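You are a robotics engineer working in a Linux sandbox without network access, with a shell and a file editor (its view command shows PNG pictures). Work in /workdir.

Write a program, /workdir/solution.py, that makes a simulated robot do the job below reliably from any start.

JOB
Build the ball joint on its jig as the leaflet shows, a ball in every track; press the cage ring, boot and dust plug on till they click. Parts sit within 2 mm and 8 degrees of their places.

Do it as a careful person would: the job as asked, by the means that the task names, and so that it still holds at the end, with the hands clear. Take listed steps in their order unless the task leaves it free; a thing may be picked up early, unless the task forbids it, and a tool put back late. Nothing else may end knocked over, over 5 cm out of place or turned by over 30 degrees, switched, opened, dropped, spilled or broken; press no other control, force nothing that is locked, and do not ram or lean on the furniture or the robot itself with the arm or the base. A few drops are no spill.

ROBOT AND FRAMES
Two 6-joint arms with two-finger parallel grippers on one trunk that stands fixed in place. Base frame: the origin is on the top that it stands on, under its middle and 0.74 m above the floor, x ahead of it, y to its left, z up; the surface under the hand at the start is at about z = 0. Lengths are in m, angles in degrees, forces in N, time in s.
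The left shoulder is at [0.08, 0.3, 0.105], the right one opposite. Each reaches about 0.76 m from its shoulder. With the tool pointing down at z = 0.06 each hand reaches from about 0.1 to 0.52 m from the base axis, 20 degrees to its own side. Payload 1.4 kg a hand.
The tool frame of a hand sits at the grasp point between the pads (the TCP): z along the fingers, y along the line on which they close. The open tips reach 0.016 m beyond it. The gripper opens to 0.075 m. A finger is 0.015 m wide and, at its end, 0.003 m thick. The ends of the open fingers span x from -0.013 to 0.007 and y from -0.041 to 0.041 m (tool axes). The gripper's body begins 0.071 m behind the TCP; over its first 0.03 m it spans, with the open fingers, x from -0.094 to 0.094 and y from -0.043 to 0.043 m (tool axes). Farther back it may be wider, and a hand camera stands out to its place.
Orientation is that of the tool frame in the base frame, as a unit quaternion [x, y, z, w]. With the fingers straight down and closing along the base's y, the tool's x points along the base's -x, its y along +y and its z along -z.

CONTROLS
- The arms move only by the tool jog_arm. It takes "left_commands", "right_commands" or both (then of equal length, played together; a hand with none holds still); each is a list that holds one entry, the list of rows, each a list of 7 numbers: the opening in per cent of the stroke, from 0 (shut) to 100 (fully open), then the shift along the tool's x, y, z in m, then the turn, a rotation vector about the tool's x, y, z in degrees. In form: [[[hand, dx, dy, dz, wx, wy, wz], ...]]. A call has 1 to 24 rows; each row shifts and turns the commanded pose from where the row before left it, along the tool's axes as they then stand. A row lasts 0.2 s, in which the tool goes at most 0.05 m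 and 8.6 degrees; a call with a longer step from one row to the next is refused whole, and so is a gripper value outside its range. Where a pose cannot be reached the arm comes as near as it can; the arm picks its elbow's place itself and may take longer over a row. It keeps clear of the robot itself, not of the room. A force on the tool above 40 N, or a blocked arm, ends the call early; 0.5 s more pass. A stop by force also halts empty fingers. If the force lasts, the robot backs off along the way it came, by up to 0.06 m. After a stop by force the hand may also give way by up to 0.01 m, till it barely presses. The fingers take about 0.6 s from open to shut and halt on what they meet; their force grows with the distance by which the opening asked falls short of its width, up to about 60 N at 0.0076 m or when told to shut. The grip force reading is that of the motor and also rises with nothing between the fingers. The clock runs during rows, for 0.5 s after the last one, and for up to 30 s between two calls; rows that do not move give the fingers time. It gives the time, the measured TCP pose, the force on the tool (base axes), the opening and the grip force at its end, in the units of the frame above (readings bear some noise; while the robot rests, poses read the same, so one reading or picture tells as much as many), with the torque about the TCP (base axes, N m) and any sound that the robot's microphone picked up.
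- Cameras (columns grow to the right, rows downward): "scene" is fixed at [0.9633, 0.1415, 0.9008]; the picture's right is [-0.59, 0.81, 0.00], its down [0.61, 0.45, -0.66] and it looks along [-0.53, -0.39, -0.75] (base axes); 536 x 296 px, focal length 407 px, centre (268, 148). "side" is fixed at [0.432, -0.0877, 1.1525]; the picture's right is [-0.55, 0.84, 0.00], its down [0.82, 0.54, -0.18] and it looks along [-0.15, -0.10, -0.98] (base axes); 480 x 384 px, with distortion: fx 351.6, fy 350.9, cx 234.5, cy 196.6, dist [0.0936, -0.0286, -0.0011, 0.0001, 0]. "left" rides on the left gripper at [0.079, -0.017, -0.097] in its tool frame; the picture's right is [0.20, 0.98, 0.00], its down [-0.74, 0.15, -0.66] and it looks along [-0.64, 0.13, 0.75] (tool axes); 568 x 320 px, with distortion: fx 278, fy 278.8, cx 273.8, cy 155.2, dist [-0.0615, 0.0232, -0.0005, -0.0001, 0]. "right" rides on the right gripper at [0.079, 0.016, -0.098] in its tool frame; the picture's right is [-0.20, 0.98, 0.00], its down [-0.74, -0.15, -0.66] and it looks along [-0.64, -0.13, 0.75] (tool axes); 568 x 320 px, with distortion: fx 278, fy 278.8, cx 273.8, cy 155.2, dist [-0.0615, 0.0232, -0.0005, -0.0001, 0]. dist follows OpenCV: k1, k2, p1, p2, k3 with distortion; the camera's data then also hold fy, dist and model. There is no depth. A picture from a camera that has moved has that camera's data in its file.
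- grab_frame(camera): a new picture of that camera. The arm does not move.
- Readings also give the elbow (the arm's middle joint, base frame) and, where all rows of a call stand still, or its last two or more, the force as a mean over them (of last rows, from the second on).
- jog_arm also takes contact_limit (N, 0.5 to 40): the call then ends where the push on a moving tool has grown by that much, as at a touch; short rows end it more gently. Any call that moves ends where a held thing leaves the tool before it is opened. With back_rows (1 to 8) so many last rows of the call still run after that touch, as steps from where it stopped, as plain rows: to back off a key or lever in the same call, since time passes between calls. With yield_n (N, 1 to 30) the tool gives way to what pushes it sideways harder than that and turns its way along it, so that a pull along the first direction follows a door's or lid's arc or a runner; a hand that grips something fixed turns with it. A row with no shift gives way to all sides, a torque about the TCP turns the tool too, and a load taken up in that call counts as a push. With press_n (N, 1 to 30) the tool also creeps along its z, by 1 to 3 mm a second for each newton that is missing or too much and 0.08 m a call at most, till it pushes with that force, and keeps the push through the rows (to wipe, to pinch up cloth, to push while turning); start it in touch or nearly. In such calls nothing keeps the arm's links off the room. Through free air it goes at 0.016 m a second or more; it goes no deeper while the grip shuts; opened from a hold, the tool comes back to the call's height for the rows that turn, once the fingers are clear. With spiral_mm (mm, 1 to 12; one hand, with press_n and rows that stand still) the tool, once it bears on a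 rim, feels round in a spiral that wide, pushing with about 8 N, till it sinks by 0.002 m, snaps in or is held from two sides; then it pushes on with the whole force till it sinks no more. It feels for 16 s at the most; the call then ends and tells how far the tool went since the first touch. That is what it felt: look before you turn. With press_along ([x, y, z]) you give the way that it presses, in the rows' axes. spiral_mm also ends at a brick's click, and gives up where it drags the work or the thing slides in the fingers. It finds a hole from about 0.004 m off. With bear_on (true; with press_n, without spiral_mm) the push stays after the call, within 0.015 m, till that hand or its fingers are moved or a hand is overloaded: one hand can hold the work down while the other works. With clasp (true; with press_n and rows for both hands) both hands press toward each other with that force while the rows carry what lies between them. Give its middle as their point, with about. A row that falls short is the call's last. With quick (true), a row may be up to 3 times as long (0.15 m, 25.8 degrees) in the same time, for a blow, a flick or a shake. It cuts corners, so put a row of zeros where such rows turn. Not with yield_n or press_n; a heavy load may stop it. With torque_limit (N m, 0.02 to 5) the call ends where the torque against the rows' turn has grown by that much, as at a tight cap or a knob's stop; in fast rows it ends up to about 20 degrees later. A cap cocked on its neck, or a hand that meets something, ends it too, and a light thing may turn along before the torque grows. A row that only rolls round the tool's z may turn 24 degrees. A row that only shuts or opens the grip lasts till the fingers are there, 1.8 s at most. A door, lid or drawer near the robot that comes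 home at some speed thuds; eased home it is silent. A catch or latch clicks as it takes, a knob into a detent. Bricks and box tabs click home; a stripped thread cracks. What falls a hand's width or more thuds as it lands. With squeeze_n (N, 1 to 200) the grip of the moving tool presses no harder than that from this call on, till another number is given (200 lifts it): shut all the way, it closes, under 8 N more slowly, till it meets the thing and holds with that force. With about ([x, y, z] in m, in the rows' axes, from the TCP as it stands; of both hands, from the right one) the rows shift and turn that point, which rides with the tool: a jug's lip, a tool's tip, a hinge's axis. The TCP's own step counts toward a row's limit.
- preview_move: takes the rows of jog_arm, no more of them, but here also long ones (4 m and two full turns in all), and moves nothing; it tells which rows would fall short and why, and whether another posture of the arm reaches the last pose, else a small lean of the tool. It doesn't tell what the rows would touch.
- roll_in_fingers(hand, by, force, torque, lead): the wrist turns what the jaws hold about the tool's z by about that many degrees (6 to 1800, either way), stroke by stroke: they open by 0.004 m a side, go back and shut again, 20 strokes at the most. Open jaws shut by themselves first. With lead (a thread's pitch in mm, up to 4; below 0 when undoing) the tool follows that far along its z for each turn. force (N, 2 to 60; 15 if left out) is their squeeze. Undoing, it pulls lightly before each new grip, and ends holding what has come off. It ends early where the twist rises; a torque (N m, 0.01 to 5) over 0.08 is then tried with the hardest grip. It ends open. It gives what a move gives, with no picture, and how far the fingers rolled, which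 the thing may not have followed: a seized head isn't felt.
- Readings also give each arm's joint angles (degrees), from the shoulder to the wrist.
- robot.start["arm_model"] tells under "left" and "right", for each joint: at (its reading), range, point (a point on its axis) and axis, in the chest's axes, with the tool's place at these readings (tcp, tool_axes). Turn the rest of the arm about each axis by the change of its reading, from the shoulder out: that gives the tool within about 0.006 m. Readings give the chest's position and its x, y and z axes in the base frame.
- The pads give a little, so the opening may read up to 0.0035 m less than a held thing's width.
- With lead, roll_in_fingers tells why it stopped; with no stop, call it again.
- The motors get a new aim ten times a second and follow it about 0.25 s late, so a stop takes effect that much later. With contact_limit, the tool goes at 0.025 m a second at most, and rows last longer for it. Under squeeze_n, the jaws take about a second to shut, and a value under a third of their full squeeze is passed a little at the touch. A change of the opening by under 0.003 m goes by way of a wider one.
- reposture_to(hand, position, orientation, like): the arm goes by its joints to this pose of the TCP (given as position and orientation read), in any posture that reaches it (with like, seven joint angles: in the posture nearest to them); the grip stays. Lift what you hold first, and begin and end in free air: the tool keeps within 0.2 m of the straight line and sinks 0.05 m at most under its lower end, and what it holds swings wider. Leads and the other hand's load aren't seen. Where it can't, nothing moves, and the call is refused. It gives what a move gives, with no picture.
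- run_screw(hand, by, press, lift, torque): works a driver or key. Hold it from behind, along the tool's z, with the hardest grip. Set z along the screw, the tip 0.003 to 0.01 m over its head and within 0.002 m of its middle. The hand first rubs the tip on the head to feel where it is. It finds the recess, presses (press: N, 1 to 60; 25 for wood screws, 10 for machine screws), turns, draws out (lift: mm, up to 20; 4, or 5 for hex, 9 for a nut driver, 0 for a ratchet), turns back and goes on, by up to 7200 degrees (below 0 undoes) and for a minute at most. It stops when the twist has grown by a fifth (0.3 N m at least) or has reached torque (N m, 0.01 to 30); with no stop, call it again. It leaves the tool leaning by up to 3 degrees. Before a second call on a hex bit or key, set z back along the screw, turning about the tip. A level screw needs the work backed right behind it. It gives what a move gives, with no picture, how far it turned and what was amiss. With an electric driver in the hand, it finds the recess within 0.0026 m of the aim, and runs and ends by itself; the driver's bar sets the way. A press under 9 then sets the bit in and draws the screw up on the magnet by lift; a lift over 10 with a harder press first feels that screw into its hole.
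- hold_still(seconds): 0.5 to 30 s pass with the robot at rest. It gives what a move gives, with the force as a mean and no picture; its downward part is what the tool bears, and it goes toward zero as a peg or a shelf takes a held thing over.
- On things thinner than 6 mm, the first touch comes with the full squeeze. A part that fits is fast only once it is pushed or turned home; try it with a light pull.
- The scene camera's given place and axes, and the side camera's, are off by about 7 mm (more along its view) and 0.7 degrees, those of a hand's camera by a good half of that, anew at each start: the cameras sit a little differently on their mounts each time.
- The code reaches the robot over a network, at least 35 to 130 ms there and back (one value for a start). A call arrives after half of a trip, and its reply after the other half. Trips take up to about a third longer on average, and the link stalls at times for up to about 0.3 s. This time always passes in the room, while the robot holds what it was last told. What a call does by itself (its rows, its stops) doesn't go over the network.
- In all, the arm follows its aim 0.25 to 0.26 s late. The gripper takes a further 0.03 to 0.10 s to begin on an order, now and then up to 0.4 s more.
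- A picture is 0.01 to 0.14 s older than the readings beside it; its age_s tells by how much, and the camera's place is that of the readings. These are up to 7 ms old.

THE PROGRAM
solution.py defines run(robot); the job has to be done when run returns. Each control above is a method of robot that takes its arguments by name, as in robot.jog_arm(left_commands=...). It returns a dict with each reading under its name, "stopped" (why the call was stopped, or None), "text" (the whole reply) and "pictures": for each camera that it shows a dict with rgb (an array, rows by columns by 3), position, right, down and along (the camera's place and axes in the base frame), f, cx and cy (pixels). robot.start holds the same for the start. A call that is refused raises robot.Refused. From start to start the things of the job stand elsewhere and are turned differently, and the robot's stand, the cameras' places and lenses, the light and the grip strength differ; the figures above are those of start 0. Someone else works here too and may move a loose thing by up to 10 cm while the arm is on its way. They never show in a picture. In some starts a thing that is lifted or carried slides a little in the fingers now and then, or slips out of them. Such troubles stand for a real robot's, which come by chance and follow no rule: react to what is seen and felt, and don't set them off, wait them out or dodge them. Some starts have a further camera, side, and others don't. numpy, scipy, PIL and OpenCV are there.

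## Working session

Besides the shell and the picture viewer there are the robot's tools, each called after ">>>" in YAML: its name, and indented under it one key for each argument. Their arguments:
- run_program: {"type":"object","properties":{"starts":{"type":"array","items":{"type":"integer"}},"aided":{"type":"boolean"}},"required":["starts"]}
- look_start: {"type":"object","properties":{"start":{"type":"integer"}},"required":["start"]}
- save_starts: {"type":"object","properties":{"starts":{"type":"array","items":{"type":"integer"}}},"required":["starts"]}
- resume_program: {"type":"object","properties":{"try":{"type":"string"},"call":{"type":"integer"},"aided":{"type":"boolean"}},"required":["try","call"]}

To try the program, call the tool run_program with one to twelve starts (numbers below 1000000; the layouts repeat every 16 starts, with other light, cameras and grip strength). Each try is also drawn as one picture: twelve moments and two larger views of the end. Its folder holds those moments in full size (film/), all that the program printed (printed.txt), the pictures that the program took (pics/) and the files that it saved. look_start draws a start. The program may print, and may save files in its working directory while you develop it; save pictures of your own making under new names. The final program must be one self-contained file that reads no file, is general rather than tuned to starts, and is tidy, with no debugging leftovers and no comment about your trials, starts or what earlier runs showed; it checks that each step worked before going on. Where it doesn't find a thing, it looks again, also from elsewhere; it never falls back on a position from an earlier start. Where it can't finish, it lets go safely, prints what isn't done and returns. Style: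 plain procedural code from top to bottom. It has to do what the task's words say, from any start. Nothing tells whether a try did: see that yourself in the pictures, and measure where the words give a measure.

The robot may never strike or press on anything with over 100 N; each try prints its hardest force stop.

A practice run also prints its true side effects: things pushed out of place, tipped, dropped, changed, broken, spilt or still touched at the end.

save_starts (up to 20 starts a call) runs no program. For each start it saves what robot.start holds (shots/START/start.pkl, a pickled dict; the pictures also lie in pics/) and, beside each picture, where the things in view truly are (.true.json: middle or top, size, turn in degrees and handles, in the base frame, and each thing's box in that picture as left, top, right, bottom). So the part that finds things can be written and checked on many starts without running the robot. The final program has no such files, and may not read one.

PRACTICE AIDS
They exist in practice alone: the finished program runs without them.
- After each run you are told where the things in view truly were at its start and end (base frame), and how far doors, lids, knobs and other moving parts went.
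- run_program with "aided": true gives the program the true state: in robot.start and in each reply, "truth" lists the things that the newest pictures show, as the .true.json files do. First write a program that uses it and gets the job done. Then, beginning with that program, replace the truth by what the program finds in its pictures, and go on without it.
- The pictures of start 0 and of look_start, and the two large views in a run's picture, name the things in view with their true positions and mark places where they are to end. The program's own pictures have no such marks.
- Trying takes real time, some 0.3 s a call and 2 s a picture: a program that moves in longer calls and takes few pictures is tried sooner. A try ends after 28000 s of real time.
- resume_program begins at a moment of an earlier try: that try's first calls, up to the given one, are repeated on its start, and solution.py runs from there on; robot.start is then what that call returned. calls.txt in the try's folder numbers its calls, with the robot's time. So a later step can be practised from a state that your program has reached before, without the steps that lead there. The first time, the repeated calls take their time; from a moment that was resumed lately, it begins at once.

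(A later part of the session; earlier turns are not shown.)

```bash
cd /workdir; cat src/p01_head.py src/p13_job.py src/p12_place.py
```

```text
"""Build the ball joint on its jig: outer race, ball cage, inner race, six balls, cage ring, boot, dust plug.

The hand cameras find each part by fitting its known edges to a picture. The jig serves as the
target against which the arms' readings are corrected. Lengths are in m, angles in radians unless
a name says otherwise, and poses are 4 x 4 matrices.
"""
import re
from contextlib import suppress
from itertools import islice

import cv2
import numpy as np
from scipy import ndimage
from scipy.spatial.transform import Rotation

MM = 0.001
DEG = np.pi / 180
SIXTH = np.pi / 3
SIDE = {"left": 1.0, "right": -1.0}
OTHER = {"left": "right", "right": "left"}


class Trouble(Exception):
    """The job cannot go on; the message says why."""


class Mishap(Trouble):
    """A step did not work out, but may if it is tried again."""


class OutOfReach(Mishap):
    """The robot would not go all the way, to keep clear of itself."""


# ---------------------------------------------------------------- poses

def turn(axis, angle):
    """Pose, or stack of poses, turned about the x, y or z axis."""
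    angle = np.asarray(angle, float)
    i, j = {"x": (1, 2), "y": (2, 0), "z": (0, 1)}[axis]
    pose = np.tile(np.eye(4), angle.shape + (1, 1))
    pose[..., i, i] = pose[..., j, j] = np.cos(angle)
    pose[..., j, i] = np.sin(angle)
    pose[..., i, j] = -np.sin(angle)
    return pose


def shift(x=0.0, y=0.0, z=0.0):
    pose = np.eye(4)
    pose[:3, 3] = x, y, z
    return pose


def step_to_pose(step):
    """Pose from a shift and a rotation vector."""
    pose = shift(*step[:3])
    pose[:3, :3] = Rotation.from_rotvec(step[3:]).as_matrix()
    return pose


def pose_to_step(pose):
    return np.r_[pose[:3, 3], Rotation.from_matrix(pose[:3, :3]).as_rotvec()]


def inverse(pose):
    return np.linalg.inv(pose)


def apply(pose, points):
    return np.asarray(points) @ pose[:3, :3].T + pose[:3, 3]


def unit(vectors):
    return vectors / np.linalg.norm(vectors, axis=-1, keepdims=True)


def wrap(angle, period=2 * np.pi):
    return (angle + period / 2) % period - period / 2


def yaw_of(pose):
    return np.arctan2(pose[1, 0], pose[0, 0])


def tilt_of(pose):
    return np.arccos(np.clip(pose[2, 2], -1, 1))


def upright(pose, z=None):
    """The same place and heading without any tilt."""
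    return shift(pose[0, 3], pose[1, 3], pose[2, 3] if z is None else z) @ turn("z", yaw_of(pose))


def pointing(heading, pitch=0.0):
    """Tool orientation: fingers down, camera facing the heading, the tips lifted forward by the pitch."""
    return turn("z", heading) @ turn("y", np.pi - pitch)


def spread(shift_mm, turn_deg):
    """Covariance of a pose from its standard deviations along and about the three axes."""
    return np.diag(np.r_[np.broadcast_to(shift_mm, 3) * MM, np.broadcast_to(turn_deg, 3) * DEG] ** 2)


# ---------------------------------------------------------------- the job

ORDER = ["outer race", "ball cage", "inner race"] + ["ball"] * 6 + ["cage ring", "boot", "dust plug"]


def still_to_fit(job):
    kinds = list(ORDER)
    for thing in job["things"][1:]:
        if thing["place"] == "jig":
            kinds.remove(thing["kind"])
    return kinds


def recover(job):
    """After a mishap: note what has slipped out of the fingers, and lift the working hand clear."""
    for hand in [hand for hand in SIDE if "calibrated" in job[hand] and not job[hand]["parked"]]:
        send_commands(job, hand, [], SLOW, rest=3)
        thing = job[hand]["held"]
        if thing is not None and job[hand]["opening"] < 5 * MM:
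            refresh(job)
            forget(job, thing)
            job[hand]["held"], job["released"] = None, thing
        lift_clear(job, hand)


def note_mishap(job, mishap):
    """Say what went wrong and get the arms ready for another try."""
    print("trying again:", mishap)
    for _ in range(3):
        with suppress(Mishap):
            return recover(job)


def persist(job, step):
    """Do a step that may simply be begun again after a mishap."""
    for _ in range(4):
        try:
            return step()
        except Mishap as mishap:
            note_mishap(job, mishap)
    return step()


def fit_part(job, kind, aside=False):
    """Get one part into its place, or only the balls on the plate aside, trying again after each mishap."""
    failures, done, job["searches"], job["heard"] = 0, len(mounted(job)), 0, ""
    for _ in range(20):
        try:
            hand = next((hand for hand in SIDE if job[hand]["held"]), None)
            if hand is not None and (aside or failures % 3 == 0):
                set_down(job, hand)
                hand = None
            if hand is None and job["released"] is not None:
                check_released(job)
            if len(mounted(job)) > done or aside and not on_plate(job):
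                return
            if hand is None:
                hand, spot = take(job, kind, aside)
                failures = 0
                if spot is not None:
                    set_down(job, hand, spot)
                    continue
            mount_part(job, hand)
        except Mishap as mishap:
            note_mishap(job, mishap)
            failures += 1
    raise Trouble("the %s could not be fitted" % kind)


def survey(job, hand):
    """Look the bench over with one arm."""
    take_turn(job, hand)
    for _ in range(6):
        if missing(job):
            search_once(job, [hand])


def clear_plate(job, hand):
    """Take balls off the jig's plate, where the outer race would come to bar the way to them."""
    for _ in range(3):
        if not on_plate(job):
            return
        with suppress(Trouble):
            fit_part(job, "ball", aside=True)
        if "ball" in missing(job):
            take_turn(job, hand)
            for view in islice(jig_views(job, hand), 1, 3):
                observe(job, view)


def prepare(job):
    """Find the jig, correct the nearer arm by it, find the parts and make room for the work."""
    start_filter(job)
    start_arms(job)
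    hand = persist(job, lambda: find_jig(job))
    start_chart(job)
    start_search(job)
    persist(job, lambda: survey(job, hand))
    persist(job, lambda: clear_plate(job, hand))


def stand_clear(job):
    """Set down what is still held and draw the arms that have worked back from the jig."""
    for hand in SIDE:
        if job[hand]["held"] is not None:
            set_down(job, hand)
        if "calibrated" in job[hand] and not job[hand]["parked"]:
            park(job, hand)


def run(robot):
    job = {"robot": robot, "things": [], "heard": "", "released": None, "dice": np.random.default_rng(1)}
    try:
        prepare(job)
        while still_to_fit(job):
            fit_part(job, still_to_fit(job)[0])
        print("the ball joint is built")
    except Exception as trouble:
        print("stopped: %s. Not fitted: %s" % (trouble, ", ".join(still_to_fit(job))))
    try:
        persist(job, lambda: stand_clear(job))
    except Exception as trouble:
        print("the arms could not be drawn back:", trouble)
# ---------------------------------------------------------------- putting a part in its place

SNAPPING = ("cage ring", "boot", "dust plug")
TOLERANCES = {"inner race": 1.3 * MM, "ball": 1.5 * MM, "outer race": 0.8 * MM}


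def easiest_hold(job, hand, places, costs_at):
    """The place, turned within the held part's symmetry, that is easiest to reach; None if none can be."""
    thing = job[hand]["held"]
    kind, turns = thing["kind"], turn("z", np.arange(0, 2 * np.pi - 1e-6, SHAPES[thing["kind"]]["period"] or 15 * DEG))
    holds_ = turns @ inverse(thing["in_tool"])
    if kind == "ball":
        holds_ = grasps(kind).reshape(-1, 4, 4)
        holds_[:, :3, 3] = [0, 0, BALL] - holds_[:, :3, :3] @ apply(thing["in_tool"], [0, 0, BALL])
    costs = np.array([costs_at(place, holds_) for place in places])
    if not np.isfinite(costs).any():
        return None
    which, how = np.unravel_index(costs.argmin(), costs.shape)
    if kind == "ball":
        thing["in_tool"] = inverse(holds_[how])
        return places[which]
    return places[which] @ turns[how]


def tool_for(job, hand, seat, height):
    """The tool's pose with the held part's foot that high over a seat, which is given relative to the jig."""
    return jig_pose(job) @ seat @ shift(z=height) @ inverse(job[hand]["held"]["in_tool"])


def off_seat(job, hand, seat):
    """The held part's pose relative to its seat."""
    return inverse(jig_pose(job) @ seat) @ true_tool(job, hand) @ job[hand]["held"]["in_tool"]


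def carry(job, hand, seat, height, lowest):
    """Bring the held part to a height over a seat, from where it can go on down to the lowest height."""
    goal, down = (joints_for(hand, tool_for(job, hand, seat, z)) for z in (height, lowest))
    take_turn(job, hand, np.array([true_joints(job, hand), goal]))
    if joint_room(np.array([goal, down])).min() < 0 or not travel(job, hand, goal, GENTLE, onward=[down]):
        bar(job, hand, np.nan_to_num(goal, nan=9.0))
        raise Mishap("there is no clear way for the %s" % job[hand]["held"]["kind"])


def let_go(job, hand, place, pose, rise):
    """Take the load off the arm, open the fingers a little and lift them away."""
    thing = job[hand]["held"]
    go_straight(job, hand, true_tool(job, hand), SLOW, push=0)
    job[hand]["held"], job["released"], thing["place"] = None, thing if place == "jig" else None, place
    set_pose(job, thing, pose)
    set_grip(job, hand, GRIPS[thing["kind"]][1] * MM + 6 * MM)
    lift(job, hand, rise)
    chart_obstacles(job)


def held_sideways(thing):
    """By how much a part that was picked up lying has to lean when it is set down, for the tool to clear the bench."""
    pitch = np.arctan2(-thing["in_tool"][0, 2], -thing["in_tool"][2, 2])
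    return pitch - 40 * DEG if thing["kind"] in LYING and pitch > 53 * DEG else 0.0


def set_down(job, hand, spot=None):
    """Put the held part on a free spot of the bench. One that has to lean rights itself when it is let go."""
    thing, here = job[hand]["held"], true_tool(job, hand)[:3, 3]
    kind, over = thing["kind"], CLUTTER + MARGIN
    if held_sideways(thing):
        righted = shift(z=TIP / 2) @ turn("y", -held_sideways(thing)) @ shift(z=-TIP / 2) @ thing["in_tool"]
        thing["in_tool"] = righted @ shift(z=edge_points(kind, inverse(righted) @ thing["in_tool"])[:, 2].min())
    spots = [spot] if spot is not None else sorted(free_spots(job, kind), key=lambda spot: np.linalg.norm(spot[:3, 3] - here))[:8]
    spot = easiest_hold(job, hand, spots, lambda spot, holds_: pose_costs(job, hand, spot @ holds_, over, open_width(kind)))
    if spot is None:
        raise Trouble("there is no room to set the %s down" % kind)
    seat = inverse(jig_pose(job)) @ spot
    carry(job, hand, seat, over, 0.0)
    go_straight(job, hand, tool_for(job, hand, seat, 4 * MM), SLOW)
    thing["borne"] = False
    go_straight(job, hand, tool_for(job, hand, seat, -1.5 * MM), SLOW, push=0)
    thing["merit"] = 0.5
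    let_go(job, hand, "bench", spot, pick_rise(dict(thing, pose=spot)))


def check_both(job, hand):
    """Measure the held part and the jig in one picture."""
    view = look(job, hand)
    check_held(job, hand, view)
    return check_jig(job, hand, view)


def glance_past(job, hand):
    """Step aside to see the jig past the held part."""
    here = true_tool(job, hand)
    for side in (-0.08, 0.08):
        goal = joints_for(hand, here @ shift(y=side))
        if joint_room(goal) > 0 and travel(job, hand, goal, GENTLE, effort=0) and check_jig(job, hand):
            return


def line_up(job, hand, seat, height, tolerance):
    """Bring the held part over its seat, looking at both, till it is within the tolerance."""
    for _ in range(4):
        go_straight(job, hand, tool_for(job, hand, seat, height), SLOW)
        settle(job, hand, tool_for(job, hand, seat, height), tolerance)
        check_both(job, hand)
        off = off_seat(job, hand, seat)
        note(job, "off %s %.1f tilt %.1f" % (off[:3, 3] / MM, yaw_of(off) / DEG, tilt_of(off) / DEG), None, None)
        if np.linalg.norm(off[:2, 3]) < 1.4 * tolerance and tilt_of(off) < 1.5 * DEG:
            return


def feel_round(job, hand, seat, radius):
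    """Bear lightly on the rim and slide the part round in a small circle, twisting it to and fro."""
    height, keyed = off_seat(job, hand, seat)[2, 3], SHAPES[job[hand]["held"]["kind"]]["period"] > 0
    angles = np.linspace(0, 2 * np.pi, 13)
    seats = [seat @ shift(radius * np.cos(a), radius * np.sin(a)) @ turn("z", keyed * radius / 0.03 * np.sin(2 * a)) for a in angles]
    path = joints_for(hand, np.array([tool_for(job, hand, place, height) for place in seats + [seat]]))
    if joint_room(path).min() < 0:
        raise Mishap("a pose is out of the %s arm's reach" % hand)
    follow(job, hand, path, SLOW / 3, push=3.0)


def lower_in(job, hand, seat, height, entered):
    """Lower the held part to a height, feeling round till its foot is below the height entered."""
    go_straight(job, hand, tool_for(job, hand, seat, height), SLOW / 2, push=0)
    for radius in (0.0, 1.0 * MM, 1.8 * MM, 2.6 * MM):
        if radius:
            feel_round(job, hand, seat, radius)
            go_straight(job, hand, tool_for(job, hand, seat, max(height, off_seat(job, hand, seat)[2, 3] - 3 * MM)), SLOW, push=0)
        check_both(job, hand)
        off = off_seat(job, hand, seat)
        note(job, "down %s %.1f tilt %.1f of %.1f %s" % (off[:3, 3] / MM, yaw_of(off) / DEG, tilt_of(off) / DEG, height / MM, job["heard"]), None, None)
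        if off[2, 3] < entered or "snap" in job["heard"]:
            return
    raise Mishap("the %s does not go in" % job[hand]["held"]["kind"])


def press_home(job, hand, seat, sits, meets):
    """Enter the held part and press harder step by step till it is heard to snap in. Once it has, it must not be lifted."""
    with suppress(Mishap):
        lower_in(job, hand, seat, max(sits, meets - 6 * MM), max(sits + 1.5 * MM, meets - 2.5 * MM))
        for force in (5.0, 9.0, 14.0, 20.0, 26.0):
            if "snap" not in job["heard"]:
                go_straight(job, hand, tool_for(job, hand, seat, sits), SLOW, push=force)
                note(job, "press %.0f %s %s" % (force, off_seat(job, hand, seat)[:3, 3] / MM, job["heard"]), None, None)
    if "snap" not in job["heard"]:
        raise Mishap("the %s did not click" % job[hand]["held"]["kind"])


def mount_part(job, hand):
    """Carry the held part to the jig and put it in its place."""
    thing = job[hand]["held"]
    kind = thing["kind"]
    sits, meets, over = np.array(HEIGHTS[kind]) * MM
    seat = easiest_hold(job, hand, free_seats(job, kind), lambda seat, holds_: seat_costs(job, hand, kind, seat, holds_))
    if seat is None or held_sideways(thing):
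        set_down(job, hand)
        raise Mishap("the %s has to be taken anew" % kind)
    carry(job, hand, seat, over, release_height(kind, inverse(thing["in_tool"])))
    if not check_both(job, hand):
        glance_past(job, hand)
        carry(job, hand, seat, over, release_height(kind, inverse(thing["in_tool"])))
    settle(job, hand, tool_for(job, hand, seat, over), 2 * MM, 8)
    line_up(job, hand, seat, meets + 3 * MM, TOLERANCES.get(kind, 0.6 * MM))
    job["heard"], loose = "", release_height(kind, inverse(thing["in_tool"]))
    if kind == "ball":
        go_straight(job, hand, tool_for(job, hand, seat, loose), SLOW, push=0)
    elif kind in SNAPPING:
        press_home(job, hand, seat, sits, meets)
    else:
        lower_in(job, hand, seat, loose - (loose == sits) * MM, loose + (4.0 if kind == "inner race" else 1.7) * MM)
    thing["borne"] = False
    let_go(job, hand, "jig", jig_pose(job) @ seat @ shift(z=sits), over - loose)


# ---------------------------------------------------------------- checking the work

def sheen(job, view, seat):
    """Above 0 if a track shows the busy sheen of a ball, below 0 if it looks empty, 0 if the view does not tell."""
    middle = apply(jig_pose(job) @ seat, [0, 0, HEIGHTS["ball"][0] * MM + BALL])
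    toward, things = view["camera"][:3, 3] - middle, [thing for thing in job["things"] if thing["kind"] != "ball"]
    disc = np.array([(a, b) for a in range(-7, 8) for b in range(-7, 8) if a * a + b * b < 51]) * 0.07
    cap = middle + BALL * unit(0.9 * unit(unit(toward) + [0, 0, 1]) + disc @ np.linalg.svd([toward])[2][1:])
    race = apply(jig_pose(job), circle(37.3, RACE_TOP / MM + 1)[:, :3] * MM)
    cap, race = (project(view, points[in_sight(view, points, things)]) for points in (cap, race))
    if len(cap) < 0.7 * len(disc) or len(race) < 10 or np.linalg.norm(toward) > 0.17 and unit(toward)[2] < 0.7:
        return 0.0
    energy, blue = sample(view["energy"], cap), view["tones"][..., 2]
    return np.mean(energy / (energy + 300)) + np.percentile(sample(blue, cap), 90) / np.median(sample(blue, race)) - 1.5


def filled_tracks(job, hand, seats, belief):
    """Those of the tracks that hold a ball. The views add to the belief till it is firm for each."""
    votes = np.full(len(seats), belief)
    for view in jig_views(job, hand):
        votes += [sheen(job, view, seat) for seat in seats]
        note(job, "tracks %s" % votes, view, None)
        if (abs(votes) > 0.2).all():
            break
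    return [seat for seat, vote in zip(seats, votes) if vote > 0]


def is_seated(kind, off):
    """Whether a part is in its place, given its pose relative to that."""
    period = SHAPES[kind]["period"]
    turned = period and abs(wrap(yaw_of(off), period)) > 6 * DEG
    return np.linalg.norm(off[:2, 3]) < 2.8 * MM and abs(off[2, 3]) < 2.8 * MM and tilt_of(off) < 4 * DEG and not turned


def has_gone_home(job, thing):
    """Whether a loose part has found its place on the jig by itself; if so it counts as fitted."""
    kind = thing["kind"]
    seat = jig_pose(job) @ free_seats(job, kind)[0] @ shift(z=HEIGHTS[kind][0] * MM)
    if kind != "ball" and is_seated(kind, inverse(seat) @ thing["pose"]) and (kind not in SNAPPING or "snap" in job["heard"]):
        set_pose(job, thing, seat)["place"] = "jig"
    return thing["place"] == "jig"


def is_caught(kind, off):
    """Whether a part that is not seated is the cage, down in the outer race where it cannot be gripped."""
    return kind == "ball cage" and np.linalg.norm(off[:2, 3]) < 4 * MM and off[2, 3] < 15 * MM


def level_cage(job, hand, pose):
    """Press with shut fingers on the highest prong of a cage that has caught askew."""
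    prongs = (pose @ turn("z", np.arange(6) * SIXTH) @ shift(26 * MM, 0, 18.5 * MM))[:, :3, 3]
    poses = (shift(*prongs[prongs[:, 2].argmax(), :2], RACE_TOP) @ grasps("ball")).reshape(-1, 4, 4)
    costs = pose_costs(job, hand, poses, 0.03, 0.0)
    pressing = poses[costs.argmin()]
    set_grip(job, hand, 0.0)
    if np.isfinite(costs.min()) and travel(job, hand, joints_for(hand, shift(z=0.03) @ pressing), GENTLE):
        check_jig(job, hand)
        settle(job, hand, shift(z=0.03) @ pressing, MM)
        go_straight(job, hand, pressing, SLOW, push=5.0)
        lift(job, hand, 0.03)
    raise Mishap("the ball cage had caught askew")


def sits_right(job, hand, thing):
    """Whether a part is seen in the place over which it was let go."""
    kind = thing["kind"]
    if kind == "ball":
        return bool(filled_tracks(job, hand, [upright(thing["from_jig"], 0.0)], 0.1))
    for view in jig_views(job, hand):
        fit = locate(view, thing, spread((1, 1, 2), (1, 1, 3)), others_than(job, thing))
        note(job, "mounted " + kind, view, fit)
        if fit is not None and fit["score"] > LEAST_IN_PLACE[kind]:
            off = inverse(thing["pose"]) @ fit["pose"]
            if is_seated(kind, off):
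                return True
            if is_caught(kind, off):
                level_cage(job, hand, fit["pose"])
    return False


def search_jig(job, hand, kind):
    """Look for a lost part on the jig, in its place or perched there. Two views have to agree on it."""
    sits, meets, _ = np.array(HEIGHTS[kind]) * MM
    seats = free_seats(job, kind)
    if kind == "ball":
        for seat in filled_tracks(job, hand, seats, -0.1) if mounted(job, "inner race") else []:
            job["things"].append(set_pose(job, {"kind": kind, "place": "jig"}, jig_pose(job) @ seat @ shift(z=sits)))
        return
    leans = [np.eye(4)] + [turn("z", a) @ turn("x", tilt * DEG) @ turn("z", -a) for tilt in (12, 24) for a in np.arange(6) * SIXTH]
    variants = [lean @ heading for lean in leans for heading in headings(kind, 10 * DEG) or [np.eye(4)]]
    part, seat, glimpses = {"kind": kind, "place": "bench", "merit": 0.2}, seats[0] @ shift(z=sits), job["lost"]["glimpses"]
    for view in jig_views(job, hand):
        mark_bare(job, view)
        for from_jig in glimpses:
            fit = locate(view, dict(part, pose=jig_pose(job) @ from_jig), spread(1.2, 2), mounted(job))
            note(job, "perched " + kind, view, fit)
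            if part_merit(view, kind, fit) > -0.05:
                if not has_gone_home(job, set_pose(job, part, fit["pose"])) and is_caught(kind, inverse(jig_pose(job) @ seat) @ fit["pose"]):
                    level_cage(job, hand, fit["pose"])
                job["things"].append(part)
                return
        fits = [locate(view, dict(part, pose=jig_pose(job) @ seat @ shift(z=height)), spread(doubt, 5), mounted(job), variants=variants)
                for height, doubt in ((MM, 3), (meets - sits, 8))]
        fit = max(fits, key=lambda fit: part_merit(view, kind, fit))
        note(job, "perched " + kind, view, fit)
        if part_merit(view, kind, fit) > 0:
            glimpses.append(inverse(jig_pose(job)) @ fit["pose"])


def check_released(job):
    """Account for the part that last left the fingers: it sits in its place, or it has to be sought."""
    thing = job["released"]
    if thing["place"] != "jig" or not sits_right(job, thing["hand"], thing):
        print("the %s is not in its place" % thing["kind"])
        thing["place"] = "unknown"
        lose(job, thing, 0.2 if thing["kind"] == "ball" else 0.1)
        if np.linalg.norm((thing["pose"] - jig_pose(job))[:2, 3]) < 0.11:
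            search_jig(job, thing["hand"], thing["kind"])
    job["released"] = None
```

```bash
cd /workdir; for s in 272 274 275 277 282; do echo == $s; ls runs/039_start$s/pics/*.png | xargs -n1 basename | tail -60 | tr '\n' ' '; echo; done
```

```text
== 272
325_right.png 331_right.png 335_right.png 339_right.png 341_right.png 350_right.png 355_right.png 361_right.png 364_right.png 370_right.png 374_right.png 377_right.png 384_right.png 386_right.png 395_right.png 402_right.png 409_right.png 412_right.png 417_right.png 421_right.png 428_right.png 430_right.png 438_right.png 446_right.png 452_right.png 456_right.png 461_right.png 465_right.png 469_right.png 471_right.png 473_right.png 476_right.png 480_right.png 487_right.png 490_right.png 493_right.png 497_right.png 502_left.png 505_left.png 509_left.png 514_left.png 519_left.png 522_left.png 526_left.png 528_left.png 530_left.png 534_left.png 540_left.png 544_left.png 546_left.png 552_left.png 558_right.png 561_right.png 563_right.png 566_right.png 571_right.png 580_right.png 585_right.png 587_right.png 594_right.png 
== 274
298_left.png 300_left.png 305_left.png 309_left.png 312_left.png 318_left.png 320_left.png 327_left.png 335_left.png 340_left.png 343_left.png 348_left.png 353_right.png 355_right.png 359_right.png 363_right.png 367_right.png 370_right.png 373_right.png 376_right.png 383_left.png 385_left.png 395_left.png 402_left.png 407_left.png 411_left.png 416_left.png 419_left.png 425_left.png 427_left.png 436_left.png 441_left.png 446_left.png 450_left.png 456_left.png 462_left.png 464_left.png 466_left.png 470_left.png 474_left.png 478_left.png 481_left.png 485_left.png 489_left.png 491_left.png 493_left.png 497_left.png 502_left.png 510_left.png 517_left.png 519_left.png 524_left.png 529_left.png 531_left.png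 533_left.png 536_left.png 542_left.png 546_left.png 548_left.png 554_left.png 
== 275
252_left.png 256_left.png 261_left.png 265_left.png 269_left.png 271_left.png 281_left.png 285_left.png 291_left.png 294_left.png 299_left.png 303_left.png 305_left.png 314_left.png 321_left.png 326_left.png 331_left.png 336_left.png 340_left.png 344_left.png 346_left.png 355_left.png 359_left.png 363_left.png 368_left.png 373_left.png 377_left.png 379_left.png 381_left.png 384_left.png 389_left.png 397_left.png 404_left.png 408_left.png 410_left.png 416_left.png 422_left.png 424_left.png 426_left.png 429_left.png 436_left.png 442_left.png 447_left.png 449_left.png 454_left.png 473_left.png 489_left.png 492_left.png 494_left.png 499_left.png 511_left.png 513_left.png 516_left.png 519_left.png 524_left.png 533_left.png 540_left.png 547_left.png 549_left.png 556_left.png 
== 277
218_left.png 222_left.png 228_left.png 233_left.png 235_left.png 244_left.png 251_left.png 256_left.png 259_left.png 264_left.png 267_left.png 273_left.png 277_left.png 279_left.png 286_left.png 290_left.png 296_left.png 301_left.png 306_left.png 312_left.png 314_left.png 324_left.png 328_left.png 335_left.png 338_left.png 343_left.png 347_left.png 352_left.png 354_left.png 362_left.png 369_left.png 375_left.png 377_left.png 382_left.png 386_left.png 390_left.png 393_left.png 395_left.png 398_left.png 404_left.png 410_left.png 412_left.png 416_left.png 420_left.png 424_left.png 426_left.png 428_left.png 434_left.png 439_left.png 446_left.png 448_left.png 453_left.png 458_left.png 460_left.png 462_left.png 466_left.png 471_left.png 475_left.png 477_left.png 483_left.png 
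== 282
340_left.png 343_left.png 348_left.png 351_left.png 354_left.png 360_right.png 362_right.png 366_right.png 369_right.png 372_right.png 376_right.png 379_right.png 383_right.png 385_right.png 396_right.png 403_right.png 410_right.png 413_right.png 418_right.png 421_right.png 426_right.png 428_right.png 439_right.png 443_right.png 450_right.png 460_right.png 465_right.png 472_right.png 474_right.png 482_right.png 488_right.png 494_right.png 499_right.png 501_right.png 506_right.png 511_right.png 517_left.png 519_left.png 521_left.png 524_left.png 530_left.png 534_left.png 536_left.png 541_left.png 547_right.png 549_right.png 551_right.png 554_right.png 560_right.png 568_right.png 570_right.png 577_right.png 583_left.png 585_left.png 587_left.png 593_left.png 598_left.png 601_left.png 603_left.png 609_left.png 
```

```bash
cd /workdir; python3 tracks.py 039_start272,0.33,-0.017,-60,461,465,469 039_start274,0.283,0.27,30,456,462,464 039_start275,0.175,0.221,-75,368,373,377
```

```text
(no output)
```

View /workdir/tmp/m1.png

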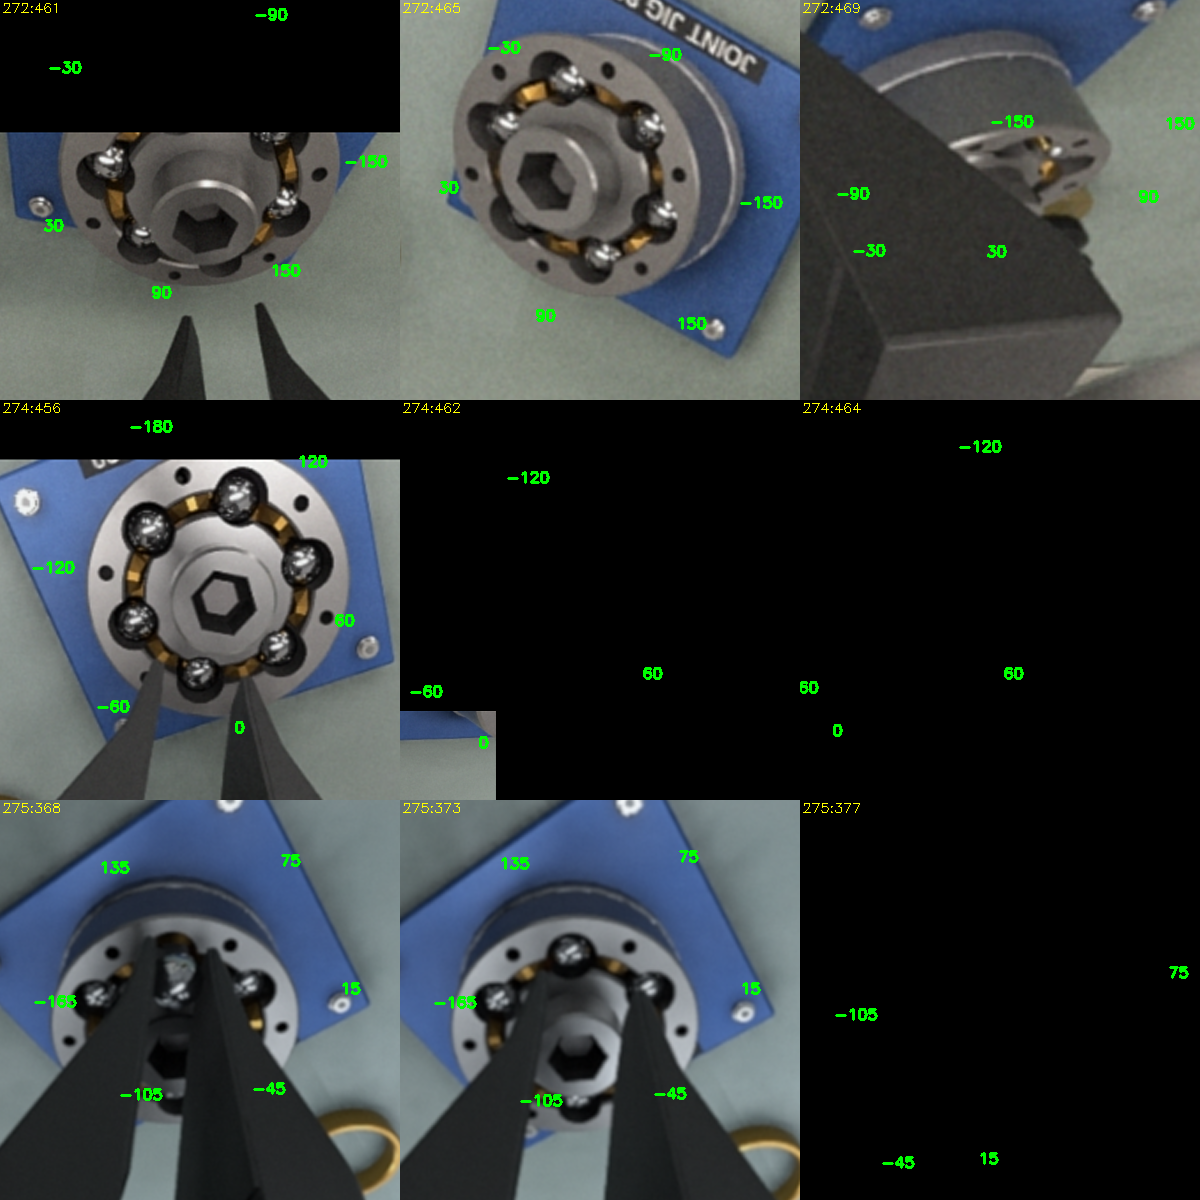

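```bash
cd /workdir; python3 tracks.py 039_start275,0.175,0.221,-105,346,355,384 039_start277,0.283,0.27,-180,377,382,386 039_start282,0.283,0.07,-60,499,501,506
```

```text
(no output)
```

View /workdir/tmp/m1.png

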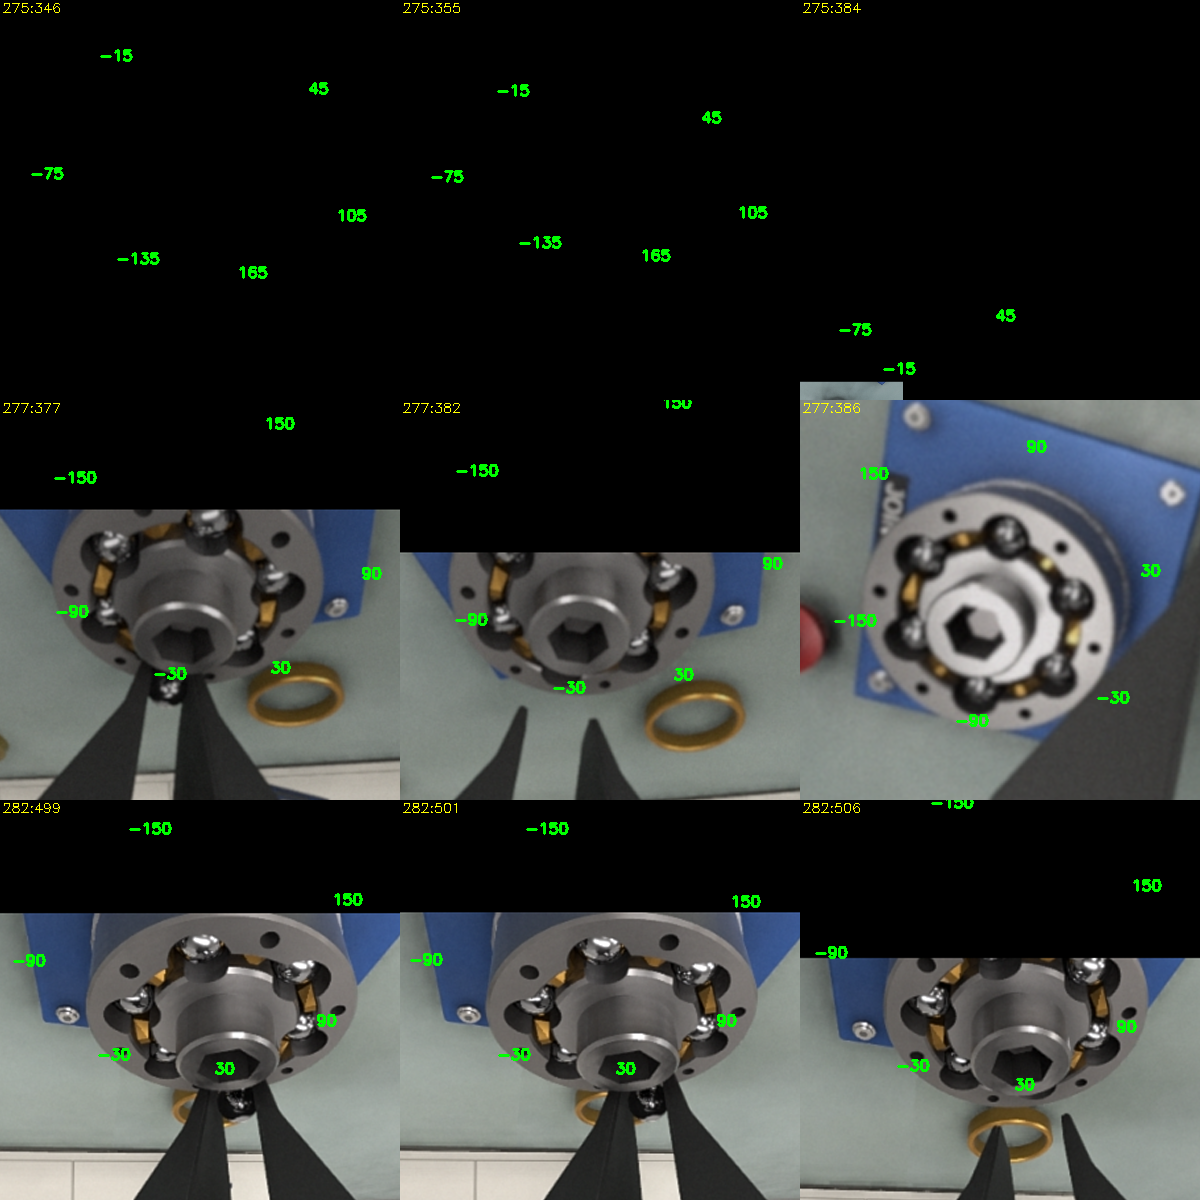

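```bash
cd /workdir; python3 tracks.py 039_start275,0.175,0.221,-105,336,340,359,363,389,397 039_start282,0.283,0.07,-60,511,530,534
```

```text
(no output)
```

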